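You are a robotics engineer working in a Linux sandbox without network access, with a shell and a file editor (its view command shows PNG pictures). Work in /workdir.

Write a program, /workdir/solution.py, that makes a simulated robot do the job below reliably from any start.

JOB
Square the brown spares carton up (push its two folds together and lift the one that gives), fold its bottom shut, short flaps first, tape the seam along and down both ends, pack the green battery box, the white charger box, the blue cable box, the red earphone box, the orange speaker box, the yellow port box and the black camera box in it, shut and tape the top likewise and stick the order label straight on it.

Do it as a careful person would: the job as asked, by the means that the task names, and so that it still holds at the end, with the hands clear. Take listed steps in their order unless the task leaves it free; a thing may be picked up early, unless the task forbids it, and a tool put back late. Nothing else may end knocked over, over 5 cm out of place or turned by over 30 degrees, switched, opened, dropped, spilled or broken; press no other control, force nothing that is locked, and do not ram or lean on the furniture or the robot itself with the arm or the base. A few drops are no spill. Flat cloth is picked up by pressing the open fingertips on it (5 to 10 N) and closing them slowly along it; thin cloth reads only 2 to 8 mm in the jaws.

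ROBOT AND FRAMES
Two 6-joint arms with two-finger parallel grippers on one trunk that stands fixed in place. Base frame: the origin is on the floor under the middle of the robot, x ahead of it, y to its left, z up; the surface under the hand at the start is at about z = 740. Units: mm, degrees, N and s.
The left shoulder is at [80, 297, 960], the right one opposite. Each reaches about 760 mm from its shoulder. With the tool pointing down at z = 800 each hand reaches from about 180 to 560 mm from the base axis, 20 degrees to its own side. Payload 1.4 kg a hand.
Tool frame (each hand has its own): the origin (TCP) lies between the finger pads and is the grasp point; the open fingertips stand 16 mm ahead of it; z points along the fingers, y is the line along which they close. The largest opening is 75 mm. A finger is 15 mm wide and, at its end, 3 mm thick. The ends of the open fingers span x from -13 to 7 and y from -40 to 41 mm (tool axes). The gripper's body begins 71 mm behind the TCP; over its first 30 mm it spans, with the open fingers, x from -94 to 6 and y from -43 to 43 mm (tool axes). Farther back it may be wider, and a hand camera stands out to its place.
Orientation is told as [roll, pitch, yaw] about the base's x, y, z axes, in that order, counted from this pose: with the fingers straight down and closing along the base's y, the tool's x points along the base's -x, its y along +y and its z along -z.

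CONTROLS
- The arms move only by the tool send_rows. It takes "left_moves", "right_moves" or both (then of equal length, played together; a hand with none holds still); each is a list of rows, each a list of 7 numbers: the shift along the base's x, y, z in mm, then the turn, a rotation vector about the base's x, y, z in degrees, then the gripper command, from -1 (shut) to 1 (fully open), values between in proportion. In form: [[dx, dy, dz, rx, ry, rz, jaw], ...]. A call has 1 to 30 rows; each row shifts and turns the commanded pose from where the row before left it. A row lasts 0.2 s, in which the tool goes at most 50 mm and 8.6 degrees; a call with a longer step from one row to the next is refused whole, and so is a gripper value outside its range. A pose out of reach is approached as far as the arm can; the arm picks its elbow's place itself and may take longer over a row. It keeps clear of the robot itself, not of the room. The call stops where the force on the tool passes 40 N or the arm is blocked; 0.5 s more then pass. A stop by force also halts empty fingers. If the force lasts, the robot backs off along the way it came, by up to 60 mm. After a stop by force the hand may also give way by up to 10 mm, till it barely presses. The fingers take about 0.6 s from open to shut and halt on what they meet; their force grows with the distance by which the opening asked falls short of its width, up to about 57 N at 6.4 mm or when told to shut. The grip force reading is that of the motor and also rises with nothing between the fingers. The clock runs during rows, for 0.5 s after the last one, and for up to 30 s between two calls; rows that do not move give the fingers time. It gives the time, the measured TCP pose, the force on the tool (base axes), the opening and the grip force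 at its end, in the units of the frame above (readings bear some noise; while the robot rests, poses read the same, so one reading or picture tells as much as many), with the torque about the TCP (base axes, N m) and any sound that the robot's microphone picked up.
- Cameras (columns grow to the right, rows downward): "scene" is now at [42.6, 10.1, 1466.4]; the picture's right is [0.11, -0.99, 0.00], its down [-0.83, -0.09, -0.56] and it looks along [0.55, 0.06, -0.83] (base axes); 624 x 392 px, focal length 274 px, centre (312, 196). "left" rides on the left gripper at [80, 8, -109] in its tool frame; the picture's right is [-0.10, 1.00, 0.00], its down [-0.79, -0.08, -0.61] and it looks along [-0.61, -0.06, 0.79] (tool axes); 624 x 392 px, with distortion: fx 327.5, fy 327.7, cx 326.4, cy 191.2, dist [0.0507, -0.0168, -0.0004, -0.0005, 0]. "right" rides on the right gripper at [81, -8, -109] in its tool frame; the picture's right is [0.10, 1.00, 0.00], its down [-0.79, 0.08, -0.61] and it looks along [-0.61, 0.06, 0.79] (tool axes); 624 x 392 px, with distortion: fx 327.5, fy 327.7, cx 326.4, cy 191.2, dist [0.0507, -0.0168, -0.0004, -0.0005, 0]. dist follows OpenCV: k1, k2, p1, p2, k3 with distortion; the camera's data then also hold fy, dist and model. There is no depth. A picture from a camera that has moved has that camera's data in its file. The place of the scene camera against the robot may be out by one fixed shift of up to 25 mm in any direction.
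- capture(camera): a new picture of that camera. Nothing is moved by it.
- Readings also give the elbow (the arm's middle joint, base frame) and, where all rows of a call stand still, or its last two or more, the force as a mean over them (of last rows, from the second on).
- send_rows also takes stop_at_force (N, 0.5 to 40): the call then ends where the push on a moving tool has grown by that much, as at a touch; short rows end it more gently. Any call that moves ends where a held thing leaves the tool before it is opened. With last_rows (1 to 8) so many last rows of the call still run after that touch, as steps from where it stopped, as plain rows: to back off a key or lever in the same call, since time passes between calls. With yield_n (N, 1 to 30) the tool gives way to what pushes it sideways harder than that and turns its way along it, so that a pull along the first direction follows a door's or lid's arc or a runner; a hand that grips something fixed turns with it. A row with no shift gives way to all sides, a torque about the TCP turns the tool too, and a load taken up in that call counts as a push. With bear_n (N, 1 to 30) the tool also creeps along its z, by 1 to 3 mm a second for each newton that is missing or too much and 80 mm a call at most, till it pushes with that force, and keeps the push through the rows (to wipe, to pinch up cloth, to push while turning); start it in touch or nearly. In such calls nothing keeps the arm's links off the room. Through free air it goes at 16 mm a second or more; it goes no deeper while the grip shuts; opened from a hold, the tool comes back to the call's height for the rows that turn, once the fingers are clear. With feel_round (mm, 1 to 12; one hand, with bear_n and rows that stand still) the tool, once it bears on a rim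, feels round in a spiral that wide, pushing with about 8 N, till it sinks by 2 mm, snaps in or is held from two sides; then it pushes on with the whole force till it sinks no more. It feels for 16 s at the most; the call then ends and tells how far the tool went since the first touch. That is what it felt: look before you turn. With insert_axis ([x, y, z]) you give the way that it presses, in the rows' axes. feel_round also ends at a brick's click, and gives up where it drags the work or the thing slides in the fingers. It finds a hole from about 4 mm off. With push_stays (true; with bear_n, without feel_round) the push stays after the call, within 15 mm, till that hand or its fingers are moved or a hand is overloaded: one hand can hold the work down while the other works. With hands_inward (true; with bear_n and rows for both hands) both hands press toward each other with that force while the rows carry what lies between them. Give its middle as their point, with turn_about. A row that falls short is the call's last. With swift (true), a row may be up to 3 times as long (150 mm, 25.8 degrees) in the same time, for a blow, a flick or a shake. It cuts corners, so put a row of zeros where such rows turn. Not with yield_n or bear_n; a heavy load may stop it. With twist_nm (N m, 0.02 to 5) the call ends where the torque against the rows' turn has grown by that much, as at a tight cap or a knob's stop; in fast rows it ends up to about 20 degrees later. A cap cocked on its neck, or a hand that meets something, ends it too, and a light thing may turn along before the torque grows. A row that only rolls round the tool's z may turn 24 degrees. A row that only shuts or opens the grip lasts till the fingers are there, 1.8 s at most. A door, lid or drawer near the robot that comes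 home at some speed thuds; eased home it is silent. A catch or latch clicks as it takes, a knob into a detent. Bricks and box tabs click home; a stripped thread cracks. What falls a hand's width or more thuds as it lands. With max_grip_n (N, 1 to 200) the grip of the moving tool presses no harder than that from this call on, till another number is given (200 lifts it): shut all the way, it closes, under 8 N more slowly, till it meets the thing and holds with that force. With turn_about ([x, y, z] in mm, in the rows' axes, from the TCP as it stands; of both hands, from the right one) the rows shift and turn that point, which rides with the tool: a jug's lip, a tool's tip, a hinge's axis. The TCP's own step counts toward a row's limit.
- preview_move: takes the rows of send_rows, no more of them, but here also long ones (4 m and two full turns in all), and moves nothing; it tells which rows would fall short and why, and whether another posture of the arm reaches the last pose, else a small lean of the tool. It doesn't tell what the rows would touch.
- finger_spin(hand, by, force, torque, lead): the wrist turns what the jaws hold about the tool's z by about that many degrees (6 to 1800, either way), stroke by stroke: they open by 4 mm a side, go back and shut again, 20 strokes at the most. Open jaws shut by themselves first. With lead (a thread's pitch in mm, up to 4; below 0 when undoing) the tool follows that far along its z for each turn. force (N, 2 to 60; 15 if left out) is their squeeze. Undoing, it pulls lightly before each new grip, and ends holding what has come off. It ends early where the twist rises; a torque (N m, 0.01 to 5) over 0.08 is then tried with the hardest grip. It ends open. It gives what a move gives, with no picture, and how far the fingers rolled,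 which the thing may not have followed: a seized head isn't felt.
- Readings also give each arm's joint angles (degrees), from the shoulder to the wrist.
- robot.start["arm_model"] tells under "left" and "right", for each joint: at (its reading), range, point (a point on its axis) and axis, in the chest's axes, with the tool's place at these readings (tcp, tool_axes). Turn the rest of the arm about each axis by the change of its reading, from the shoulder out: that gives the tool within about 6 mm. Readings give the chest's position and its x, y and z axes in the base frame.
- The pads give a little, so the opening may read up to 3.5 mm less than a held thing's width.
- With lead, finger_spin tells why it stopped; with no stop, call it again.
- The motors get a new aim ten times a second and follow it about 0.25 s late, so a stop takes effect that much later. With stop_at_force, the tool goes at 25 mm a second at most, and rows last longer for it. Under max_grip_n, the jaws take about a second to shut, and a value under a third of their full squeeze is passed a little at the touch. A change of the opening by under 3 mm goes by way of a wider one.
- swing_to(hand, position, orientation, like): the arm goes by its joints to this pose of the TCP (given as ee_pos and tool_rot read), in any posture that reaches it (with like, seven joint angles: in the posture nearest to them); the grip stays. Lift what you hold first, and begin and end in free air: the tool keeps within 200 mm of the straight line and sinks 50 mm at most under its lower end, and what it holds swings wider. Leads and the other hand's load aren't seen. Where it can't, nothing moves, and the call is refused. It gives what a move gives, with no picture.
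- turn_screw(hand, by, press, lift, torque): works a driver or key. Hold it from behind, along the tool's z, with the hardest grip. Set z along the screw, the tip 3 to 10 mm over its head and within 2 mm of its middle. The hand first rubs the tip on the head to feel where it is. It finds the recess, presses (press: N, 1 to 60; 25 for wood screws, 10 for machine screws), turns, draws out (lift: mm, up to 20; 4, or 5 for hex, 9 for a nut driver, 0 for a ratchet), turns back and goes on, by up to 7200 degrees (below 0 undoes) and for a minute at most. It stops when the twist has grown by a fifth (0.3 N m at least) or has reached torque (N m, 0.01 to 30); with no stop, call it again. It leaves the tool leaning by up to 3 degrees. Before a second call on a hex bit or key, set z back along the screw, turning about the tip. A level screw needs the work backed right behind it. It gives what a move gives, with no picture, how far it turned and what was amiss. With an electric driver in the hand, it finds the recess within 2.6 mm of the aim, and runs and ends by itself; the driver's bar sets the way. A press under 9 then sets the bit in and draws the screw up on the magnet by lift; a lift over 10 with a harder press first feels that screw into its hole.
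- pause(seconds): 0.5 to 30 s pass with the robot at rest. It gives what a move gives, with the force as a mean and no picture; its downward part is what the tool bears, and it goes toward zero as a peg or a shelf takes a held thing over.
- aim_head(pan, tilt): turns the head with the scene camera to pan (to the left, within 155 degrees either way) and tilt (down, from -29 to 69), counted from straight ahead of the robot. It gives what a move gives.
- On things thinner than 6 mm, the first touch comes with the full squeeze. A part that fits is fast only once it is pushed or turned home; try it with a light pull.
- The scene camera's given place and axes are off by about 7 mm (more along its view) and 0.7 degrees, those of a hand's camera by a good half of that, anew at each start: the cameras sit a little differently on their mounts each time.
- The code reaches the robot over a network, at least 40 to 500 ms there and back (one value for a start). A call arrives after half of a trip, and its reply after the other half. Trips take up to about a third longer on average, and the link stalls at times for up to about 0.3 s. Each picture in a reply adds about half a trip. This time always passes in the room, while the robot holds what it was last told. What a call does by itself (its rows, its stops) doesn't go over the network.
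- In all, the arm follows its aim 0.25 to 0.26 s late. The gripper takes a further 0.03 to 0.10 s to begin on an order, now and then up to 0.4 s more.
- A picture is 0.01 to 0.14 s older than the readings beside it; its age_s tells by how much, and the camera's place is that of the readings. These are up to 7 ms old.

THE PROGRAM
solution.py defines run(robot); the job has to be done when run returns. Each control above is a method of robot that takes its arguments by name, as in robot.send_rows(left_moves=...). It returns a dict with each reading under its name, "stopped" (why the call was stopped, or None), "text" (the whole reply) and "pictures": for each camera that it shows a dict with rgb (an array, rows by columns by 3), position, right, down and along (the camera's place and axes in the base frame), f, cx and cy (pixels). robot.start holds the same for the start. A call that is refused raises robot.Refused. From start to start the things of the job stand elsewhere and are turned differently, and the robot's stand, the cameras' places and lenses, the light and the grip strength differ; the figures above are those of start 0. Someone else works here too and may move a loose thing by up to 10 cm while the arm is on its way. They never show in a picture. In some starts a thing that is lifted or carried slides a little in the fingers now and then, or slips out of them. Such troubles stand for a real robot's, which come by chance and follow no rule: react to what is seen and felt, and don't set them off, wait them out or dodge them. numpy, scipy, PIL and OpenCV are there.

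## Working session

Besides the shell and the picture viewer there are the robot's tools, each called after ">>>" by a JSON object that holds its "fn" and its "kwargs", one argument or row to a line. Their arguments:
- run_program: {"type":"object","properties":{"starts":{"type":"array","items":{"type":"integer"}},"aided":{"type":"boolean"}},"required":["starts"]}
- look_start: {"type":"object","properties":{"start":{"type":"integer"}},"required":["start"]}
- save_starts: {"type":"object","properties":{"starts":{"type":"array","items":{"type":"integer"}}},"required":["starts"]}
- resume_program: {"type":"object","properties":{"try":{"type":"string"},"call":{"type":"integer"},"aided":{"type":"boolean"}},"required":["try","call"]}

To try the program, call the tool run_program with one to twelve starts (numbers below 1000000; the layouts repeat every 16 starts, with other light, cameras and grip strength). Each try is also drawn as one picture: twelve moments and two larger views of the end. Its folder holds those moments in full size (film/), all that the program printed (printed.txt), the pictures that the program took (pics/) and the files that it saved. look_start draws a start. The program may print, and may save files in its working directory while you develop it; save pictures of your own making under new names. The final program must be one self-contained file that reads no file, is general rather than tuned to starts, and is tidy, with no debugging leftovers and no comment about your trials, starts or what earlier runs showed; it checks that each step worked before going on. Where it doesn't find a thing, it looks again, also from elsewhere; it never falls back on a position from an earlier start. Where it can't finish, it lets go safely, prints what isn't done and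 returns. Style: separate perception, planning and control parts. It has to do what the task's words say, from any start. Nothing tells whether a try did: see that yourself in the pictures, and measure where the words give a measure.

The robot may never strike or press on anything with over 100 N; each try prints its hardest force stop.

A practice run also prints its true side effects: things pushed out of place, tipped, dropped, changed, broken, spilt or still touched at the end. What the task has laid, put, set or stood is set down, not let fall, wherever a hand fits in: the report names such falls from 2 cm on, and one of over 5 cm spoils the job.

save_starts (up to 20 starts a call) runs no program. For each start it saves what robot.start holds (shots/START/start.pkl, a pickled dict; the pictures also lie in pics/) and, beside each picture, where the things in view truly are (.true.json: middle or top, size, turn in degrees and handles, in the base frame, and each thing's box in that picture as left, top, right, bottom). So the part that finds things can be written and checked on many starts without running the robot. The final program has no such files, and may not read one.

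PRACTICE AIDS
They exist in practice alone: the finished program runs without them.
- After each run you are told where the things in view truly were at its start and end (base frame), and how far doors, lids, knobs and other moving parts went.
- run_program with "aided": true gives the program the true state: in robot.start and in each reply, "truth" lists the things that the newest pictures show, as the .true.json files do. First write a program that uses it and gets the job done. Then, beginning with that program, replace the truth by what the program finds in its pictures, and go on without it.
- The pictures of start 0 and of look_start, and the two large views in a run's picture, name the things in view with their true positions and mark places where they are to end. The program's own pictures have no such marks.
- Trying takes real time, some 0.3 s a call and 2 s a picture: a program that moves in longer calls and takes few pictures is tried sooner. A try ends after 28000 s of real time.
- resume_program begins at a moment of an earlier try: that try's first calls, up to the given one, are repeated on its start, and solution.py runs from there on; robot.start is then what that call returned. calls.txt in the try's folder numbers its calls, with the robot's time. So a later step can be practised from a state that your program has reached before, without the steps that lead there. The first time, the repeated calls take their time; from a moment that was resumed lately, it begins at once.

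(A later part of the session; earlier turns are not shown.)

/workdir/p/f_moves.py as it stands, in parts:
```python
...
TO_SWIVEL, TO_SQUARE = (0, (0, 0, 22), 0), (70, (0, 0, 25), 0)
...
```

>>> {"fn": "run_program", "kwargs": {
  "starts": [34,35,36,37,38,39,42,47],
  "aided": true
}}

```text
start 34: the program ran to its end; ended at 801 s after 344 calls; force stops 0; side effects: none; picture: runs/051_start34/film.png
truly, at the start (base frame, mm): brown spares carton middle [448.0, 99.0, 742.0], turned -99.0 degrees; green battery box middle [677.0, -11.0, 749.0], turned 13.0 degrees; brown spares carton inside top [404.0, 106.0, 828.0], turned -99.0 degrees; white charger box middle [407.0, 331.0, 757.0], turned -91.0 degrees; blue cable box middle [658.0, 340.0, 752.0], turned 179.0 degrees; red earphone box middle [370.0, 406.0, 754.0], turned 90.0 degrees; orange speaker box middle [528.0, 292.0, 753.0], turned 143.0 degrees; yellow port box middle [375.0, -242.0, 750.0], turned -109.0 degrees; black camera box middle [571.0, 376.0, 751.0], turned -139.0 degrees; order label middle [737.0, -326.0, 815.0], turned -131.0 degrees; brown spares carton back bottom flap middle [329.0, -55.0, 752.0], turned to 0.0 degrees (shut 90.0, open 0.0); brown spares carton back wall middle [422.0, -69.0, 752.0], turned to 178.0 degrees (shut 90.0, open 0.0); brown spares carton front bottom flap middle [355.0, 113.0, 742.0], turned to 0.0 degrees (shut 90.0, open 0.0); brown spares carton left bottom flap middle [364.0, 148.0, 749.0], turned to 0.0 degrees (shut 90.0, open 0.0); brown spares carton left wall middle [453.0, 134.0, 749.0], turned to 2.0 degrees (shut 90.0, open 0.0); brown spares carton back top flap middle [515.0, -83.0, 752.0], turned to 0.0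 degrees (shut 90.0, open 0.0)
truly, at the end (base frame, mm): brown spares carton middle [422.0, 39.0, 792.0], turned -64.0 degrees; green battery box middle [659.0, 0.0, 749.0], turned 12.0 degrees; brown spares carton inside top [344.0, 2.0, 748.0], turned -64.0 degrees; white charger box middle [407.0, 331.0, 757.0], turned -91.0 degrees; blue cable box middle [658.0, 340.0, 752.0], turned 179.0 degrees; red earphone box middle [370.0, 406.0, 754.0], turned 90.0 degrees; orange speaker box middle [528.0, 292.0, 753.0], turned 143.0 degrees; yellow port box middle [370.0, -461.0, 750.0], turned -118.0 degrees; black camera box middle [571.0, 376.0, 751.0], turned -139.0 degrees; order label middle [737.0, -326.0, 815.0], turned -131.0 degrees; brown spares carton left top flap middle [292.0, 109.0, 882.0], turned to 0.0 degrees (shut 90.0, open 0.0); brown spares carton right top flap middle [398.0, -111.0, 882.0], turned to -0.0 degrees (shut 90.0, open 0.0); brown spares carton back top flap middle [269.0, -41.0, 886.0], turned to 0.6 degrees (shut 90.0, open 0.0); brown spares carton left wall middle [292.0, 109.0, 792.0], turned to 87.8 degrees (shut 90.0, open 0.0); brown spares carton front top flap middle [421.0, 39.0, 886.0], turned to 1.0 degrees (shut 90.0, open 0.0); brown spares carton right wall middle [398.0, -111.0, 792.0], turned to 87.8 degrees (shut 90.0, open 0.0)
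truly, parts that move: brown spares carton back bottom flap turns from 90 (shut) to 0 (open) degrees: 0 at the start, 0 to 90.3 on the way, 90.1 at the end; brown spares carton back wall turns from 90 (shut) to 0 (open) degrees: 178 at the start, 45 to 178 on the way, 92.2 at the end; brown spares carton front bottom flap turns from 90 (shut) to 0 (open) degrees: 0 at the start, -0.7 to 90.3 on the way, 90.2 at the end; brown spares carton left bottom flap turns from 90 (shut) to 0 (open) degrees: 0 at the start, 0 to 147 on the way, 89.9 at the end; brown spares carton left wall turns from 90 (shut) to 0 (open) degrees: 2 at the start, 2 to 135 on the way, 87.8 at the end; brown spares carton back top flap turns from 90 (shut) to 0 (open) degrees: 0 at the start, -1.3 to 0.9 on the way, 0.6 at the end; brown spares carton left top flap turns from 90 (shut) to 0 (open) degrees: 0 at the start, 0 to 0 on the way, 0 at the end; brown spares carton front top flap turns from 90 (shut) to 0 (open) degrees: 0 at the start, 0 to 2.8 on the way, 1 at the end
#59 141s !! stopped in row 22 (left hand): the arm was blocked (hand on something outside); the commanded pose is now the measured one
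#59 141s failed stopped in row 22 (left hand): the arm was blocked (hand on something outside); the commanded pose is now the measured one
#232 571s failed the green box cannot be taken as it lies
#268 643s failed the green box cannot be taken as it lies
#304 716s failed the green box cannot be taken as it lies
#340 789s failed the green box cannot be taken as it lies
Stopped, as the green box cannot be taken as it lies. Not done: pack the green box; pack the blue box; pack the yellow box; pack the red box; pack the white box; pack the black box; pack the orange box; fold the short flaps of the top; turn the top's seam to the gun; lay the tape gun ready; shut and tape the top; stick the label on; put the tape gun back.
#344 800s end real 606 cpu 12

start 35: the program ran to its end; ended at 600 s after 251 calls; force stops 0; side effects: none; picture: runs/051_start35/film.png
truly, at the start (base frame, mm): brown spares carton middle [438.0, -83.0, 742.0], turned -75.0 degrees; green battery box middle [665.0, 106.0, 749.0], turned -22.0 degrees; brown spares carton inside top [395.0, -95.0, 828.0], turned -75.0 degrees; white charger box middle [424.0, 133.0, 757.0], turned -151.0 degrees; blue cable box middle [422.0, 255.0, 752.0], turned 6.0 degrees; red earphone box middle [501.0, 237.0, 754.0], turned 18.0 degrees; orange speaker box middle [559.0, 123.0, 753.0], turned 28.0 degrees; yellow port box middle [307.0, -421.0, 750.0], turned -62.0 degrees; black camera box middle [314.0, 229.0, 751.0], turned 8.0 degrees; order label middle [682.0, -482.0, 815.0], turned -143.0 degrees; brown spares carton back bottom flap middle [391.0, -272.0, 752.0], turned to 0.0 degrees (shut 90.0, open 0.0); brown spares carton front bottom flap middle [347.0, -107.0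, 742.0], turned to 0.0 degrees (shut 90.0, open 0.0); brown spares carton left bottom flap middle [342.0, -72.0, 749.0], turned to 0.0 degrees (shut 90.0, open 0.0); brown spares carton back wall middle [482.0, -247.0, 752.0], turned to 178.0 degrees (shut 90.0, open 0.0); brown spares carton left wall middle [429.0, -49.0, 749.0], turned to 2.0 degrees (shut 90.0, open 0.0); brown spares carton left top flap middle [516.0, -26.0, 749.0], turned to 0.0 degrees (shut 90.0, open 0.0)
truly, at the end (base frame, mm): brown spares carton middle [446.0, -17.0, 792.0], turned -92.0 degrees; green battery box middle [596.0, 125.0, 749.0], turned -21.0 degrees; brown spares carton inside top [359.0, -15.0, 748.0], turned -92.0 degrees; white charger box middle [571.0, 249.0, 757.0], turned -164.0 degrees; blue cable box middle [422.0, 255.0, 752.0], turned 6.0 degrees; red earphone box middle [501.0, 237.0, 754.0], turned 18.0 degrees; orange speaker box middle [514.0, 148.0, 753.0], turned -87.0 degrees; yellow port box middle [307.0, -421.0, 750.0], turned -62.0 degrees; black camera box middle [314.0, 229.0, 751.0], turned 8.0 degrees; order label middle [682.0, -482.0, 815.0], turned -143.0 degrees; brown spares carton right top flap middle [355.0, -139.0, 882.0], turned to -0.0 degrees (shut 90.0, open 0.0); brown spares carton left top flap middle [363.0, 103.0, 882.0], turned to 1.2 degrees (shut 90.0, open 0.0); brown spares carton back top flap middle [272.0, -18.0, 886.0], turned to 0.0 degrees (shut 90.0, open 0.0); brown spares carton right wall middle [355.0, -139.0, 792.0], turned to 87.8 degrees (shut 90.0, open 0.0); brown spares carton left wall middle [363.0, 104.0, 792.0], turned to 87.8 degrees (shut 90.0, open 0.0); red tape gun middle [439.0, -384.0, 769.0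], turned 79.0 degrees
truly, parts that move: brown spares carton back bottom flap turns from 90 (shut) to 0 (open) degrees: 0 at the start, 0 to 90.3 on the way, 90.2 at the end; brown spares carton front bottom flap turns from 90 (shut) to 0 (open) degrees: 0 at the start, -0.8 to 90.3 on the way, 90.1 at the end; brown spares carton left bottom flap turns from 90 (shut) to 0 (open) degrees: 0 at the start, 0 to 147.3 on the way, 89.9 at the end; brown spares carton back wall turns from 90 (shut) to 0 (open) degrees: 178 at the start, 45 to 178 on the way, 92.2 at the end; brown spares carton left wall turns from 90 (shut) to 0 (open) degrees: 2 at the start, 2 to 135 on the way, 87.8 at the end; brown spares carton left top flap turns from 90 (shut) to 0 (open) degrees: 0 at the start, 0 to 1.3 on the way, 1.2 at the end; brown spares carton front top flap turns from 90 (shut) to 0 (open) degrees: 0 at the start, 0 to 3.3 on the way, 1.2 at the end; brown spares carton back top flap turns from 90 (shut) to 0 (open) degrees: 0 at the start, -1.2 to 0 on the way, 0 at the end
#223 560s failed the green box cannot be taken as it lies
#231 569s failed the green box cannot be taken as it lies
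#239 579s failed the green box cannot be taken as it lies
#247 590s failed the green box cannot be taken as it lies
Stopped, as the green box cannot be taken as it lies. Not done: pack the green box; pack the blue box; pack the yellow box; pack the red box; pack the white box; pack the black box; pack the orange box; fold the short flaps of the top; turn the top's seam to the gun; lay the tape gun ready; shut and tape the top; stick the label on; put the tape gun back.
#251 600s end real 491 cpu 9

start 36: the program ran to its end; ended at 1130 s after 458 calls; force stops 0; side effects: none; picture: runs/051_start36/film.png
truly, at the start (base frame, mm): brown spares carton middle [420.0, -19.0, 742.0], turned -111.0 degrees; green battery box middle [414.0, 179.0, 749.0], turned -13.0 degrees; brown spares carton inside top [378.0, -3.0, 828.0], turned -111.0 degrees; white charger box middle [275.0, 161.0, 757.0], turned 94.0 degrees; blue cable box middle [539.0, 227.0, 752.0], turned 122.0 degrees; red earphone box middle [274.0, 308.0, 754.0], turned -176.0 degrees; orange speaker box middle [556.0, 314.0, 753.0], turned 78.0 degrees; yellow port box middle [325.0, -331.0, 750.0], turned -60.0 degrees; black camera box middle [428.0, 282.0, 751.0], turned 16.0 degrees; order label middle [635.0, -394.0, 815.0], turned -132.0 degrees; brown spares carton back bottom flap middle [272.0, -145.0, 752.0], turned to 0.0 degrees (shut 90.0, open 0.0); brown spares carton back wall middle [360.0, -178.0, 752.0], turned to 178.0 degrees (shut 90.0, open 0.0); brown spares carton front bottom flap middle [332.0, 14.0, 742.0], turned to 0.0 degrees (shut 90.0, open 0.0); brown spares carton left bottom flap middle [348.0, 46.0, 749.0], turned to 0.0 degrees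 (shut 90.0, open 0.0); brown spares carton left wall middle [432.0, 14.0, 749.0], turned to 2.0 degrees (shut 90.0, open 0.0); brown spares carton back top flap middle [448.0, -211.0, 752.0], turned to 0.0 degrees (shut 90.0, open 0.0)
truly, at the end (base frame, mm): brown spares carton middle [462.0, 50.0, 792.0], turned -32.0 degrees; order label middle [410.0, -77.0, 845.0], turned -123.0 degrees; brown spares carton back top flap middle [397.0, -62.0, 843.0], turned to 90.2 degrees (shut 90.0, open 0.0); brown spares carton back wall middle [374.0, -99.0, 792.0], turned to 91.3 degrees (shut 90.0, open 0.0); red tape gun middle [394.0, -408.0, 769.0], turned 4.0 degrees; brown spares carton left top flap middle [352.0, 18.0, 839.0], turned to 90.0 degrees (shut 90.0, open 0.0); brown spares carton left wall middle [315.0, 40.0, 792.0], turned to 88.7 degrees (shut 90.0, open 0.0); brown spares carton right top flap middle [484.0, -66.0, 839.0], turned to 90.0 degrees (shut 90.0, open 0.0); brown spares carton front top flap middle [440.0, 14.0, 843.0], turned to 90.2 degrees (shut 90.0, open 0.0); brown spares carton right wall middle [522.0, -89.0, 792.0], turned to 88.7 degrees (shut 90.0, open 0.0); brown spares carton back bottom flap middle [397.0, -62.0, 742.0], turned to 90.0 degrees (shut 90.0, open 0.0)
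truly, parts that move: brown spares carton back bottom flap turns from 90 (shut) to 0 (open) degrees: 0 at the start, 0 to 90.3 on the way, 90 at the end; brown spares carton back wall turns from 90 (shut) to 0 (open) degrees: 178 at the start, 45 to 178 on the way, 91.3 at the end; brown spares carton front bottom flap turns from 90 (shut) to 0 (open) degrees: 0 at the start, -0.7 to 90.3 on the way, 90 at the end; brown spares carton left bottom flap turns from 90 (shut) to 0 (open) degrees: 0 at the start, 0 to 145.2 on the way, 89.7 at the end; brown spares carton left wall turns from 90 (shut) to 0 (open) degrees: 2 at the start, 2 to 135 on the way, 88.7 at the end; brown spares carton back top flap turns from 90 (shut) to 0 (open) degrees: 0 at the start, -1.1 to 90.3 on the way, 90.2 at the end; brown spares carton left top flap turns from 90 (shut) to 0 (open) degrees: 0 at the start, 0 to 145.9 on the way, 90 at the end; brown spares carton front top flap turns from 90 (shut) to 0 (open) degrees: 0 at the start, 0 to 90.3 on the way, 90.2 at the end
#67 162s !! stopped in row 22 (left hand): the arm was blocked (hand on something outside); the commanded pose is now the measured one
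#67 162s failed stopped in row 22 (left hand): the arm was blocked (hand on something outside); the commanded pose is now the measured one
#243 619s !! left hand out of reach, approached as far as the arm can: row 1 (row 1: the arm can't take that pose from this posture; short by 0.0 mm and 3.0 degrees)
#243 619s failed the left hand fell short of its way
#323 810s failed the black box is not in the carton
The order is packed, taped and labelled.
#458 1128s end real 890 cpu 14

start 37: the program ran to its end; ended at 99 s after 74 calls; force stops 0; side effects: none; picture: runs/051_start37/film.png
truly, at the start (base frame, mm): brown spares carton middle [387.0, 41.0, 742.0], turned -94.0 degrees; green battery box middle [399.0, 232.0, 749.0], turned -110.0 degrees; brown spares carton inside top [343.0, 44.0, 828.0], turned -94.0 degrees; white charger box middle [295.0, 263.0, 757.0], turned -118.0 degrees; blue cable box middle [578.0, 71.0, 752.0], turned -40.0 degrees; red earphone box middle [258.0, 353.0, 754.0], turned -9.0 degrees; orange speaker box middle [505.0, 296.0, 753.0], turned 159.0 degrees; yellow port box middle [297.0, -343.0, 750.0], turned -65.0 degrees; black camera box middle [492.0, 211.0, 751.0], turned 162.0 degrees; order label middle [642.0, -343.0, 815.0], turned -136.0 degrees; brown spares carton back bottom flap middle [281.0, -122.0, 752.0], turned to 0.0 degrees (shut 90.0, open 0.0); brown spares carton back wall middle [374.0, -129.0, 752.0], turned to 178.0 degrees (shut 90.0, open 0.0); brown spares carton front bottom flap middle [294.0, 48.0, 742.0], turned to 0.0 degrees (shut 90.0, open 0.0); brown spares carton left bottom flap middle [300.0, 83.0, 749.0], turned to 0.0 degrees (shut 90.0, open 0.0); brown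 spares carton left wall middle [390.0, 76.0, 749.0], turned to 2.0 degrees (shut 90.0, open 0.0); brown spares carton back top flap middle [468.0, -136.0, 752.0], turned to 0.0 degrees (shut 90.0, open 0.0)
truly, at the end (base frame, mm): brown spares carton middle [387.0, 41.0, 742.0], turned -94.0 degrees; green battery box middle [399.0, 232.0, 749.0], turned -110.0 degrees; brown spares carton inside top [343.0, 44.0, 828.0], turned -94.0 degrees; white charger box middle [295.0, 263.0, 757.0], turned -118.0 degrees; blue cable box middle [578.0, 71.0, 752.0], turned -40.0 degrees; red earphone box middle [258.0, 353.0, 754.0], turned -9.0 degrees; orange speaker box middle [505.0, 296.0, 753.0], turned 159.0 degrees; yellow port box middle [297.0, -343.0, 750.0], turned -65.0 degrees; black camera box middle [492.0, 211.0, 751.0], turned 162.0 degrees; order label middle [642.0, -343.0, 815.0], turned -136.0 degrees; red tape gun middle [399.0, -358.0, 769.0], turned 5.0 degrees; brown spares carton right bottom flap middle [282.0, -157.0, 745.0], turned to -0.0 degrees (shut 90.0, open 0.0); brown spares carton back bottom flap middle [281.0, -122.0, 752.0], turned to 0.0 degrees (shut 90.0, open 0.0); brown spares carton back wall middle [374.0, -129.0, 752.0], turned to 178.0 degrees (shut 90.0, open 0.0); brown spares carton left bottom flap middle [300.0, 83.0, 749.0], turned to 0.0 degrees (shut 90.0, open 0.0); brown spares carton back top flap middle [468.0, -136.0, 752.0], turned to 0.0 degrees (shut 90.0, open 0.0)
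truly, parts that move: brown spares carton back bottom flap turns from 90 (shut) to 0 (open) degrees: 0 at the start, 0 to 0 on the way, 0 at the end; brown spares carton back wall turns from 90 (shut) to 0 (open) degrees: 178 at the start, 178 to 178 on the way, 178 at the end; brown spares carton front bottom flap turns from 90 (shut) to 0 (open) degrees: 0 at the start, 0 to 0 on the way, 0 at the end; brown spares carton left bottom flap turns from 90 (shut) to 0 (open) degrees: 0 at the start, 0 to 0 on the way, 0 at the end; brown spares carton left wall turns from 90 (shut) to 0 (open) degrees: 2 at the start, 2 to 2 on the way, 2 at the end; brown spares carton back top flap turns from 90 (shut) to 0 (open) degrees: 0 at the start, 0 to 0 on the way, 0 at the end; brown spares carton left top flap turns from 90 (shut) to 0 (open) degrees: 0 at the start, 0 to 0 on the way, 0 at the end; brown spares carton front top flap turns from 90 (shut) to 0 (open) degrees: 0 at the start, 0 to 0 on the way, 0 at the end
#34 68s failed there is no room to lay the gun ready
#46 76s failed there is no room to lay the gun ready
#58 83s failed there is no room to lay the gun ready
#70 91s failed there is no room to lay the gun ready
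Stopped, as there is no room to lay the gun ready. Not done: find the things; clear the place of work; square the carton up; stand the carton bottom up; fold the short flaps of the bottom; turn the bottom's seam to the gun; lay the tape gun ready; shut and tape the bottom; stand the carton upright; pack the green box; pack the blue box; pack the yellow box; pack the red box; pack the white box; pack the black box; pack the orange box; fold the short flaps of the top; turn the top's seam to the gun; lay the tape gun ready; shut and tape the top; stick the label on; put the tape gun back.
#74 99s end real 84 cpu 4

start 38: the program ran to its end; ended at 775 s after 308 calls; force stops 0; side effects: none; picture: runs/051_start38/film.png
truly, at the start (base frame, mm): brown spares carton middle [395.0, 74.0, 742.0], turned -92.0 degrees; green battery box middle [420.0, 323.0, 749.0], turned 61.0 degrees; brown spares carton inside top [351.0, 76.0, 828.0], turned -92.0 degrees; white charger box middle [292.0, 290.0, 757.0], turned -71.0 degrees; blue cable box middle [575.0, 249.0, 752.0], turned 171.0 degrees; red earphone box middle [258.0, 402.0, 754.0], turned -28.0 degrees; orange speaker box middle [539.0, 353.0, 753.0], turned -30.0 degrees; yellow port box middle [265.0, -277.0, 750.0], turned -89.0 degrees; black camera box middle [398.0, 413.0, 751.0], turned 1.0 degrees; order label middle [645.0, -331.0, 815.0], turned -124.0 degrees; brown spares carton back bottom flap middle [295.0, -92.0, 752.0], turned to 0.0 degrees (shut 90.0, open 0.0); brown spares carton front bottom flap middle [301.0, 78.0, 742.0], turned to 0.0 degrees (shut 90.0, open 0.0); brown spares carton left bottom flap middle [307.0, 113.0, 749.0], turned to 0.0 degrees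 (shut 90.0, open 0.0); brown spares carton back wall middle [388.0, -96.0, 752.0], turned to 178.0 degrees (shut 90.0, open 0.0); brown spares carton left wall middle [397.0, 109.0, 749.0], turned to 2.0 degrees (shut 90.0, open 0.0); brown spares carton back top flap middle [482.0, -99.0, 752.0], turned to 0.0 degrees (shut 90.0, open 0.0)
truly, at the end (base frame, mm): brown spares carton middle [447.0, -22.0, 792.0], turned -92.0 degrees; green battery box middle [386.0, -98.0, 756.0], turned -2.0 degrees; white charger box middle [333.0, -18.0, 762.0], turned 179.0 degrees; red earphone box middle [401.0, -15.0, 759.0], turned -180.0 degrees; orange speaker box middle [539.0, 353.0, 753.0], turned -30.0 degrees; yellow port box middle [331.0, 50.0, 757.0], turned -2.0 degrees; black camera box middle [398.0, 413.0, 751.0], turned 1.0 degrees; order label middle [645.0, -331.0, 815.0], turned -124.0 degrees; brown spares carton right top flap middle [357.0, -145.0, 882.0], turned to 0.0 degrees (shut 90.0, open 0.0); brown spares carton left top flap middle [363.0, 99.0, 882.0], turned to 0.0 degrees (shut 90.0, open 0.0); brown spares carton back top flap middle [274.0, -23.0, 886.0], turned to 0.5 degrees (shut 90.0, open 0.0); red tape gun middle [390.0, -320.0, 769.0], turned 92.0 degrees; brown spares carton right wall middle [357.0, -145.0, 792.0], turned to 87.9 degrees (shut 90.0, open 0.0); brown spares carton left wall middle [363.0, 99.0, 792.0], turned to 87.9 degrees (shut 90.0, open 0.0); brown spares carton front top flap middle [446.0, -22.0, 886.0], turned to 1.2 degrees (shut 90.0, open 0.0); brown spares carton back wall middle [273.0, -23.0, 792.0], turned to 92.1 degrees (shut 90.0, open 0.0)
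truly, parts that move: brown spares carton back bottom flap turns from 90 (shut) to 0 (open) degrees: 0 at the start, 0 to 90.3 on the way, 90.1 at the end; brown spares carton front bottom flap turns from 90 (shut) to 0 (open) degrees: 0 at the start, -0.9 to 90.3 on the way, 90.1 at the end; brown spares carton left bottom flap turns from 90 (shut) to 0 (open) degrees: 0 at the start, 0 to 147.5 on the way, 89.9 at the end; brown spares carton back wall turns from 90 (shut) to 0 (open) degrees: 178 at the start, 45 to 178 on the way, 92.1 at the end; brown spares carton left wall turns from 90 (shut) to 0 (open) degrees: 2 at the start, 2 to 135 on the way, 87.9 at the end; brown spares carton back top flap turns from 90 (shut) to 0 (open) degrees: 0 at the start, -1.3 to 1 on the way, 0.5 at the end; brown spares carton left top flap turns from 90 (shut) to 0 (open) degrees: 0 at the start, 0 to 0 on the way, 0 at the end; brown spares carton front top flap turns from 90 (shut) to 0 (open) degrees: 0 at the start, 0 to 2.2 on the way, 1.2 at the end
#256 669s failed the black box is never where it was seen
#272 701s failed the black box is never where it was seen
#288 732s failed the black box is never where it was seen
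#304 764s failed the black box is never where it was seen
Stopped, as the black box is never where it was seen. Not done: pack the black box; pack the orange box; fold the short flaps of the top; turn the top's seam to the gun; lay the tape gun ready; shut and tape the top; stick the label on; put the tape gun back.
#308 775s end real 595 cpu 11

start 39: the program ran to its end; ended at 334 s after 149 calls; force stops 0; side effects: pk gun is still touched; picture: runs/051_start39/film.png
truly, at the start (base frame, mm): brown spares carton middle [523.0, -87.0, 742.0], turned -100.0 degrees; green battery box middle [547.0, 227.0, 749.0], turned 51.0 degrees; brown spares carton inside top [479.0, -79.0, 828.0], turned -100.0 degrees; white charger box middle [379.0, 130.0, 757.0], turned 167.0 degrees; blue cable box middle [722.0, -102.0, 752.0], turned 53.0 degrees; red earphone box middle [421.0, 231.0, 754.0], turned -140.0 degrees; orange speaker box middle [678.0, 191.0, 753.0], turned 149.0 degrees; yellow port box middle [480.0, -414.0, 750.0], turned -116.0 degrees; black camera box middle [743.0, 35.0, 751.0], turned 151.0 degrees; order label middle [779.0, -458.0, 815.0], turned -147.0 degrees; brown spares carton back bottom flap middle [400.0, -237.0, 752.0], turned to 0.0 degrees (shut 90.0, open 0.0); brown spares carton back wall middle [492.0, -254.0, 752.0], turned to 178.0 degrees (shut 90.0, open 0.0); brown spares carton front bottom flap middle [431.0, -70.0, 742.0], turned to 0.0 degrees (shut 90.0, open 0.0); brown spares carton left bottom flap middle [441.0, -36.0, 749.0], turned to 0.0 degrees (shut 90.0, open 0.0); brown spares carton left wall middle [529.0, -52.0, 749.0], turned to 2.0 degrees (shut 90.0, open 0.0); brown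 spares carton back top flap middle [585.0, -271.0, 752.0], turned to 0.0 degrees (shut 90.0, open 0.0)
truly, at the end (base frame, mm): brown spares carton middle [431.0, -93.0, 876.0], turned -36.0 degrees; brown spares carton inside top [482.0, -22.0, 921.0], turned -36.0 degrees; white charger box middle [361.0, 105.0, 757.0], turned 140.0 degrees; blue cable box middle [722.0, -102.0, 752.0], turned 53.0 degrees; yellow port box middle [407.0, -616.0, 750.0], turned -98.0 degrees; black camera box middle [743.0, 35.0, 751.0], turned 151.0 degrees; order label middle [779.0, -458.0, 815.0], turned -147.0 degrees; brown spares carton back bottom flap middle [510.0, 11.0, 927.0], turned to 90.3 degrees (shut 90.0, open 0.0); red tape gun middle [323.0, 99.0, 1085.0], turned -30.0 degrees; brown spares carton back wall middle [535.0, 46.0, 876.0], turned to 91.0 degrees (shut 90.0, open 0.0); brown spares carton right bottom flap middle [548.0, -69.0, 923.0], turned to 90.0 degrees (shut 90.0, open 0.0); brown spares carton front bottom flap middle [457.0, -58.0, 927.0], turned to 90.3 degrees (shut 90.0, open 0.0); brown spares carton right wall middle [582.0, -94.0, 876.0], turned to 89.0 degrees (shut 90.0, open 0.0); brown spares carton left bottom flap middle [419.0, 22.0, 923.0], turned to 90.0 degrees (shut 90.0, open 0.0); brown spares carton back top flap middle [535.0, 46.0, 783.0], turned to 0.4 degrees (shut 90.0, open 0.0); brown spares carton left wall middle [385.0, 48.0, 876.0], turned to 89.0 degrees (shut 90.0, open 0.0)
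truly, parts that move: brown spares carton back bottom flap turns from 90 (shut) to 0 (open) degrees: 0 at the start, 0 to 90.3 on the way, 90.3 at the end; brown spares carton back wall turns from 90 (shut) to 0 (open) degrees: 178 at the start, 45 to 178 on the way, 91 at the end; brown spares carton front bottom flap turns from 90 (shut) to 0 (open) degrees: 0 at the start, -0.8 to 90.3 on the way, 90.3 at the end; brown spares carton left bottom flap turns from 90 (shut) to 0 (open) degrees: 0 at the start, 0 to 142.5 on the way, 90 at the end; brown spares carton left wall turns from 90 (shut) to 0 (open) degrees: 2 at the start, 2 to 135 on the way, 89 at the end; brown spares carton back top flap turns from 90 (shut) to 0 (open) degrees: 0 at the start, 0 to 0.4 on the way, 0.4 at the end; brown spares carton left top flap turns from 90 (shut) to 0 (open) degrees: 0 at the start, 0 to 0 on the way, -0 at the end; brown spares carton front top flap turns from 90 (shut) to 0 (open) degrees: 0 at the start, 0 to 1.2 on the way, 1.1 at the end
#49 103s !! the right forearm leant on something, up to 8 N
#50 105s !! the right forearm leant on something, up to 5 N
#51 107s !! the right forearm leant on something, up to 6 N
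#146 331s !! right hand out of reach, approached as far as the arm can: row 10 (row 10: the arm would meet the other arm; short by 4.0 mm and 1.0 degrees) | the left forearm leant on something, up to 7 N
#146 331s failed the right hand fell short of its way
#147 332s !! right hand out of reach, approached as far as the arm can: row 3 (row 3: the arm would meet the other arm; short by 9.0 mm and 1.0 degrees)
While drawing back, the right hand fell short of its way.
#148 333s !! right hand out of reach, approached as far as the arm can: row 1 (row 1: the arm would meet the other arm; short by 32.0 mm and 5.0 degrees)
While drawing back, the right hand fell short of its way.
#149 334s !! left hand out of reach, approached as far as the arm can: row 1 (row 1: the arm would meet the other arm; short by 9.0 mm and 2.0 degrees) | right hand out of reach, approached as far as the arm can: row 1 (row 1: the arm would meet the other arm; short by 34.
While drawing back, the left hand fell short of its way.
Stopped, as the hands cannot be drawn back. Not done: shut and tape the bottom; stand the carton upright; pack the green box; pack the blue box; pack the yellow box; pack the red box; pack the white box; pack the black box; pack the orange box; fold the short flaps of the top; turn the top's seam to the gun; lay the tape gun ready; shut and tape the top; stick the label on; put the tape gun back.
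#149 334s end real 292 cpu 8

start 42: the program ran to its end; ended at 1232 s after 520 calls; force stops 0; side effects: none; picture: runs/051_start42/film.png
truly, at the start (base frame, mm): brown spares carton middle [435.0, 95.0, 742.0], turned -90.0 degrees; green battery box middle [506.0, 274.0, 749.0], turned 47.0 degrees; brown spares carton inside top [390.0, 95.0, 828.0], turned -90.0 degrees; white charger box middle [635.0, 372.0, 757.0], turned 108.0 degrees; blue cable box middle [637.0, 126.0, 752.0], turned 145.0 degrees; red earphone box middle [317.0, 343.0, 754.0], turned -175.0 degrees; orange speaker box middle [418.0, 407.0, 753.0], turned 38.0 degrees; yellow port box middle [334.0, -258.0, 750.0], turned -87.0 degrees; black camera box middle [650.0, 221.0, 751.0], turned -41.0 degrees; order label middle [671.0, -288.0, 815.0], turned -132.0 degrees; brown spares carton back bottom flap middle [341.0, -75.0, 752.0], turned to 0.0 degrees (shut 90.0, open 0.0); brown spares carton left bottom flap middle [345.0, 130.0, 749.0], turned to 0.0 degrees (shut 90.0, open 0.0); brown spares carton back wall middle [435.0, -75.0, 752.0], turned to 178.0 degrees (shut 90.0, open 0.0); brown spares carton front bottom flap middle [341.0, 95.0, 742.0], turned to 0.0 degrees (shut 90.0, open 0.0); brown spares carton left wall middle [435.0, 130.0, 749.0], turned to 2.0 degrees (shut 90.0, open 0.0); brown spares carton left top flap middle [525.0, 130.0, 749.0], turned to 0.0 degrees (shut 90.0, open 0.0)
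truly, at the end (base frame, mm): brown spares carton middle [403.0, 147.0, 792.0], turned -54.0 degrees; brown spares carton inside top [332.0, 96.0, 748.0], turned -54.0 degrees; order label middle [671.0, -288.0, 815.0], turned -132.0 degrees; brown spares carton left top flap middle [288.0, 159.0, 839.0], turned to 90.0 degrees (shut 90.0, open 0.0); brown spares carton front top flap middle [368.0, 122.0, 843.0], turned to 90.3 degrees (shut 90.0, open 0.0); brown spares carton left wall middle [262.0, 193.0, 792.0], turned to 88.7 degrees (shut 90.0, open 0.0); brown spares carton back top flap middle [299.0, 67.0, 843.0], turned to 90.2 degrees (shut 90.0, open 0.0); red tape gun middle [387.0, -326.0, 769.0], turned 99.0 degrees; brown spares carton right top flap middle [379.0, 31.0, 839.0], turned to 90.0 degrees (shut 90.0, open 0.0); brown spares carton back wall middle [264.0, 42.0, 792.0], turned to 91.3 degrees (shut 90.0, open 0.0); brown spares carton right wall middle [405.0, -4.0, 792.0], turned to 88.7 degrees (shut 90.0, open 0.0)
truly, parts that move: brown spares carton back bottom flap turns from 90 (shut) to 0 (open) degrees: 0 at the start, 0 to 90.3 on the way, 90 at the end; brown spares carton left bottom flap turns from 90 (shut) to 0 (open) degrees: 0 at the start, 0 to 150.3 on the way, 89.7 at the end; brown spares carton back wall turns from 90 (shut) to 0 (open) degrees: 178 at the start, 45 to 178 on the way, 91.3 at the end; brown spares carton front bottom flap turns from 90 (shut) to 0 (open) degrees: 0 at the start, -0.8 to 90.3 on the way, 90 at the end; brown spares carton left wall turns from 90 (shut) to 0 (open) degrees: 2 at the start, 2 to 135 on the way, 88.7 at the end; brown spares carton left top flap turns from 90 (shut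) to 0 (open) degrees: 0 at the start, -0.4 to 145.8 on the way, 90 at the end; brown spares carton front top flap turns from 90 (shut) to 0 (open) degrees: 0 at the start, 0 to 90.3 on the way, 90.3 at the end; brown spares carton back top flap turns from 90 (shut) to 0 (open) degrees: 0 at the start, -1.6 to 90.3 on the way, 90.2 at the end
#98 251s !! stopped in row 1 (right hand): the held thing left the tool; the commanded pose is now the measured one
#98 251s failed stopped in row 1 (right hand): the held thing left the tool; the commanded pose is now the measured one
#375 888s failed the tape has not taken on the carton
#422 1006s !! the right forearm leant on something, up to 14 N
#423 1007s !! the right forearm leant on something, up to 16 N | stopped in row 3 (right hand): the arm was blocked; the commanded pose is now the measured one
#423 1007s failed stopped in row 3 (right hand): the arm was blocked; the commanded pose is now the measured one
#425 1010s !! the right forearm leant on something, up to 7 N
#470 1116s !! the right forearm leant on something, up to 9 N
#471 1117s !! the right forearm leant on something, up to 11 N | stopped in row 3 (right hand): the arm was blocked; the commanded pose is now the measured one
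#471 1117s failed stopped in row 3 (right hand): the arm was blocked; the commanded pose is now the measured one
#473 1120s !! the right forearm leant on something, up to 8 N
#511 1203s failed the tape has torn
Stopped, as the tape has torn. Not done: shut and tape the top; stick the label on; put the tape gun back.
#520 1231s end real 1003 cpu 15

start 47: the program ran to its end; ended at 208 s after 85 calls; force stops 0; side effects: none; picture: runs/051_start47/film.png
truly, at the start (base frame, mm): brown spares carton middle [442.0, 14.0, 742.0], turned -76.0 degrees; green battery box middle [480.0, 229.0, 749.0], turned -152.0 degrees; brown spares carton inside top [398.0, 3.0, 828.0], turned -76.0 degrees; white charger box middle [363.0, 198.0, 757.0], turned -40.0 degrees; blue cable box middle [599.0, 231.0, 752.0], turned -86.0 degrees; red earphone box middle [333.0, 285.0, 754.0], turned -99.0 degrees; orange speaker box middle [536.0, 362.0, 753.0], turned -75.0 degrees; yellow port box middle [345.0, -327.0, 750.0], turned -100.0 degrees; black camera box middle [421.0, 325.0, 751.0], turned 45.0 degrees; order label middle [748.0, -350.0, 815.0], turned -127.0 degrees; brown spares carton front bottom flap middle [351.0, -9.0, 742.0], turned to 0.0 degrees (shut 90.0, open 0.0); brown spares carton left bottom flap middle [346.0, 26.0, 749.0], turned to 0.0 degrees (shut 90.0, open 0.0); brown spares carton back bottom flap middle [393.0, -174.0, 752.0], turned to 0.0 degrees (shut 90.0, open 0.0); brown spares carton left wall middle [433.0, 48.0, 749.0], turned to 2.0 degrees (shut 90.0, open 0.0); brown spares carton back wall middle [484.0, -151.0, 752.0], turned to 178.0 degrees (shut 90.0, open 0.0); brown spares carton left top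 flap middle [520.0, 70.0, 749.0], turned to 0.0 degrees (shut 90.0, open 0.0)
truly, at the end (base frame, mm): brown spares carton middle [378.0, -23.0, 876.0], turned -67.0 degrees; green battery box middle [479.0, 250.0, 749.0], turned -163.0 degrees; brown spares carton inside top [457.0, 12.0, 921.0], turned -67.0 degrees; white charger box middle [337.0, 392.0, 757.0], turned -71.0 degrees; blue cable box middle [599.0, 231.0, 752.0], turned -86.0 degrees; red earphone box middle [333.0, 285.0, 754.0], turned -99.0 degrees; orange speaker box middle [536.0, 362.0, 753.0], turned -75.0 degrees; yellow port box middle [345.0, -327.0, 750.0], turned -100.0 degrees; black camera box middle [421.0, 325.0, 751.0], turned 45.0 degrees; order label middle [748.0, -350.0, 815.0], turned -127.0 degrees; brown spares carton right bottom flap middle [511.0, -142.0, 966.0], turned to -0.0 degrees (shut 90.0, open 0.0); brown spares carton right wall middle [511.0, -142.0, 876.0], turned to 61.5 degrees (shut 90.0, open 0.0); brown spares carton left wall middle [417.0, 83.0, 876.0], turned to 61.5 degrees (shut 90.0, open 0.0); brown spares carton left bottom flap middle [417.0, 82.0, 966.0], turned to 0.7 degrees (shut 90.0, open 0.0); brown spares carton back bottom flap middle [550.0, -36.0, 970.0], turned to 0.0 degrees (shut 90.0, open 0.0); brown spares carton left top flap middle [417.0, 83.0, 787.0], turned to -0.0 degrees (shut 90.0, open 0.0)
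truly, parts that move: brown spares carton front bottom flap turns from 90 (shut) to 0 (open) degrees: 0 at the start, 0 to 0.7 on the way, 0.6 at the end; brown spares carton left bottom flap turns from 90 (shut) to 0 (open) degrees: 0 at the start, 0 to 0.7 on the way, 0.7 at the end; brown spares carton back bottom flap turns from 90 (shut) to 0 (open) degrees: 0 at the start, 0 to 0 on the way, 0 at the end; brown spares carton left wall turns from 90 (shut) to 0 (open) degrees: 2 at the start, 2 to 135 on the way, 61.5 at the end; brown spares carton back wall turns from 90 (shut) to 0 (open) degrees: 178 at the start, 45 to 178 on the way, 88.6 at the end; brown spares carton left top flap turns from 90 (shut) to 0 (open) degrees: 0 at the start, 0 to 0 on the way, -0 at the end; brown spares carton front top flap turns from 90 (shut) to 0 (open) degrees: 0 at the start, 0 to 0 on the way, 0 at the end; brown spares carton back top flap turns from 90 (shut) to 0 (open) degrees: 0 at the start, 0 to 0 on the way, 0 at the end
#82 204s failed the carton has moved
While drawing back, a move of the right hand leads out of its reach.
While drawing back, a move of the right hand leads out of its reach.
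While drawing back, a move of the right hand leads out of its reach.
Stopped, as the hands cannot be drawn back. Not done: stand the carton bottom up; fold the short flaps of the bottom; turn the bottom's seam to the gun; lay the tape gun ready; shut and tape the bottom; stand the carton upright; pack the green box; pack the blue box; pack the yellow box; pack the red box; pack the white box; pack the black box; pack the orange box; fold the short flaps of the top; turn the top's seam to the gun; lay the tape gun ready; shut and tape the top; stick the label on; put the tape gun back.
#85 208s end real 164 cpu 4
```

```bash
cd /workdir
cat p/h_control.py; cat t.sh
```

```text
# ======================================================================================================
# Control
# ======================================================================================================

class Arm(ArmModel):
    """Turns aims into commands that allow for the arm's errors, its friction and its softness."""

    FRICTION = vec(0.42, 1.12, 1.0, 1.0, 1.1, 0.97)
    DROOP = vec(0, 0.18, 0.1, 0, 0, 0)

    def __init__(self, hand, start):
        super().__init__(hand)
        self.nominal = Kinematics(hand)
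        self.read(start)
        self.mount = self.read_pose.inv() @ Camera(start["pictures"][hand]).pose
        self.restart(self.width)

    def read(self, readings):
        self.joints = np.delete(np.array(readings[self.hand + "_joint angles"], float), 2)
        self.read_pose = Pose(readings[self.hand + "_ee_pos"], from_rpy(*readings[self.hand + "_tool_rot"]))
        self.width = readings[self.hand + "_gripper_width"]

    def restart(self, jaw):
        """Go on from the measured pose, as the robot does after a stop."""
        self.command, self.sent, self.wanted, self.lead = self.read_pose, self.joints, self.joints, np.zeros(6)
        self.aim = Aim(self.kin.forward(self.wanted), jaw)

    def correct(self, errors):
        self.errors, self.kin = errors, Kinematics(self.hand, errors)
        self.aim = Aim(self.kin.forward(self.wanted), self.aim.jaw)

    @property
    def torque(self):
        """What the joints exert beyond the arm's own weight and friction."""
        return np.radians(self.sent - self.joints - self.lead * self.FRICTION + self.DROOP) * self.STIFFNESS

    @property
    def angles(self):
        return self.joints - slack(self.joints, self.lead) - self.FLEX * self.torque

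    @property
    def pose(self):
        return self.kin.forward(self.angles)

    @property
    def point(self):
        """Where the working point is."""
        return self.pose(self.aim.at)

    @property
    def miss(self):
        """From where the working point should be to where it is."""
        return self.point - self.aim.pose(self.aim.at)

    def push(self):
        """The force that the hand exerts at its working point."""
        trust = 1 / (np.radians(self.FRICTION) * self.STIFFNESS)
        levers = self.levers(self.angles, self.aim.at)
        return np.linalg.lstsq(levers * trust[:, None], (self.torque - self.burden(self.angles)) * trust, rcond=None)[0]

    def lacking(self, direction):
        """The further force along a direction that would bring the working point to its aim."""
        levers = self.levers(self.angles, self.aim.at) @ direction
        return -self.miss @ direction / np.sum(1000 * levers ** 2 / self.STIFFNESS)

    def step_to(self, aim):
        """The shift and the turn of the command that lead on to an aim."""
        q = self.kin.inverse(aim.pose)
        if self.kin.margin(q) < -6:
            raise Failed(f"the {self.hand} hand cannot reach {aim.pose.p.round()}")
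        self.lead = np.clip(self.lead + (q - self.wanted) / 0.25, -1, 1)
        self.wanted, self.aim = q, aim
        q = q + slack(q, self.lead) + self.lead * self.FRICTION - self.DROOP + self.give(q, aim)
        self.sent = np.clip(q, self.kin.LOW + vec(1, 1, 17, 0.5, 1, 1), self.kin.HIGH - 0.5)
        before, self.command = self.command, self.nominal.forward(self.sent)
        return np.r_[self.command.p - before.p, to_rotvec(self.command.R @ before.R.T)]


class Rig:
    """Both arms."""

    ROW_TIME, ROWS, SETTLING, ROW_SHIFT, ROW_TURN = 0.2, 30, 2, 49.0, 8.4

    def __init__(self, robot):
        self.robot, self.heard = robot, ""
        self.arms = {hand: Arm(hand, robot.start) for hand in HANDS}
        self.adrift = set()

    def call(self, control, **arguments):
        try:
            return getattr(self.robot, control)(**arguments)
        except self.robot.Refused as refusal:
            raise Failed(f"the robot has refused a call: {refusal}") from None

    def take(self, reply):
        self.heard += str(reply.get("heard", ""))
        for arm in self.arms.values():
            arm.read(reply)
        return reply

    def play(self, tracks, **options):
        """Play one aim a row for each hand in tracks."""
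        for hand, track in tracks.items():
            kin = self.arms[hand].kin
            if min(kin.margin(kin.inverse(aim.pose)) for aim in track) < -6:
                raise Failed(f"a move of the {hand} hand leads out of its reach")
        rows = {hand: [] for hand in tracks}
        for aims in zip(*tracks.values()):
            steps = [self.arms[hand].step_to(aim) for hand, aim in zip(tracks, aims)]
            parts = 1 + int(max(max(np.linalg.norm(s[:3]) / self.ROW_SHIFT, np.linalg.norm(s[3:]) / self.ROW_TURN) for s in steps))
            for hand, aim, step in zip(tracks, aims, steps):
                rows[hand] += [[*map(float, step / parts), float(np.clip(2 * aim.jaw / OPEN - 1, -1, 1))]] * parts
        count = max(map(len, rows.values()))
        size = count if count <= self.ROWS else self.ROWS - self.SETTLING
        for first in range(0, count, size):
            settling = self.SETTLING if first + size < count else 0
            parts = {hand: rows[hand][first:first + size] for hand in rows}
            self.send({hand: part + [[0.0] * 6 + part[-1][6:]] * settling for hand, part in parts.items()}, options)

    def send(self, rows, options):
        reply = self.take(self.call("send_rows", **{hand + "_moves": rows[hand] for hand in rows}, **options))
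        halted = [hand for hand in HANDS if reply["stopped"] or f"{hand} hand out of reach" in reply["text"]]
        for hand in halted:
            arm = self.arms[hand]
            arm.restart((rows[hand][-1][6] + 1) * OPEN / 2 if hand in rows else arm.aim.jaw)
            self.adrift.add(hand)
            if f"({hand} hand): the held thing left" in reply["text"]:
                arm.load = Load()
        if halted:
            raise Failed(reply["stopped"] or f"the {halted[0]} hand fell short of its way")

    def move(self, speed=120.0, turn=36.0, rest=0, grip=None, **ways):
        """Lead hands through their aims on straight lines, in step with each other, and rest for some rows."""
        ways = {hand: [way] if isinstance(way, Aim) else list(way) for hand, way in ways.items()}
        tracks = {hand: [self.arms[hand].aim] for hand in ways}
        for index in range(max(map(len, ways.values()))):
            legs = {hand: (tracks[hand][-1], way[min(index, len(way) - 1)]) for hand, way in ways.items()}
            gaps = [a.pose.gap(b.pose) for a, b in legs.values()]
            count = 1 + int(max(max(far / speed, angle / turn) for far, angle in gaps) / self.ROW_TIME)
            for hand, (a, b) in legs.items():
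                tracks[hand] += [a.toward(b, (k + 1) / count) for k in range(count)]
        self.play({hand: track[1:] + track[-1:] * rest for hand, track in tracks.items()}, **({"max_grip_n": grip} if grip else {}))

    def follow(self, paths, jaws, rest=1):
        """Lead hands along paths of postures, easing in and out."""
        length = max(len(path) for path in paths.values()) - 1
        count = math.ceil(length / 2) + 2
        pace = np.minimum(np.minimum(np.arange(count) + 1.5, np.arange(count)[::-1] + 0.8), 3)
        tracks = {}
        for hand, path in paths.items():
            places = np.cumsum(pace) / pace.sum() * (len(path) - 1)
            postures = np.column_stack([np.interp(places, np.arange(len(path)), joint) for joint in path.T])
            tracks[hand] = [Aim(self.arms[hand].kin.forward(q), jaws[hand]) for q in postures]
        self.play({hand: track + track[-1:] * rest for hand, track in tracks.items()})

    def jaws(self, hand, opening, grip=None):
        """Open or shut a hand where it is.  Returns the opening that it comes to."""
        self.move(rest=3, grip=grip, **{hand: self.arms[hand].aim.opened(opening)})
        return self.arms[hand].width

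    def listen(self):
        """What has been heard since the last time."""
        heard, self.heard = self.heard, ""
        return heard

    def pause(self, seconds):
        self.take(self.call("pause", seconds=seconds))

    def anchor(self, hand):
        """After a stop, make the robot's commanded pose the same as the one reckoned here.  The hand must be in free air."""
        if hand in self.adrift:
            arm = self.arms[hand]
            orientation = Rotation.from_matrix(arm.command.R @ TOOL_DOWN).as_euler("xyz", degrees=True)
            self.take(self.call("swing_to", hand=hand, position=arm.command.p.tolist(), orientation=orientation.tolist(),
                                like=np.insert(arm.sent, 2, 0).tolist()))
            self.adrift.remove(hand)

    def aim_head(self, pan, tilt):
        self.take(self.call("aim_head", pan=pan, tilt=tilt))

    def picture(self, camera):
        return self.call("capture", camera=camera)["pictures"][camera]


#!/bin/bash
# t.sh RUN START FROM TO [exclude regex]
awk -v a=$3 -v b=$4 '{n=substr($1,2)+0; if(n>=a&&n<=b)print}' runs/$(printf %03d $1)_start$2/trace.txt | grep -Ev "choose|${5:-XXX}" | sed -E 's/^(#[0-9]+) [0-9]+s/\1/; s/\(real.*//; s/F\[ */F[/g; s/  +/ /g' | cut -c1-${W:-220}
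```

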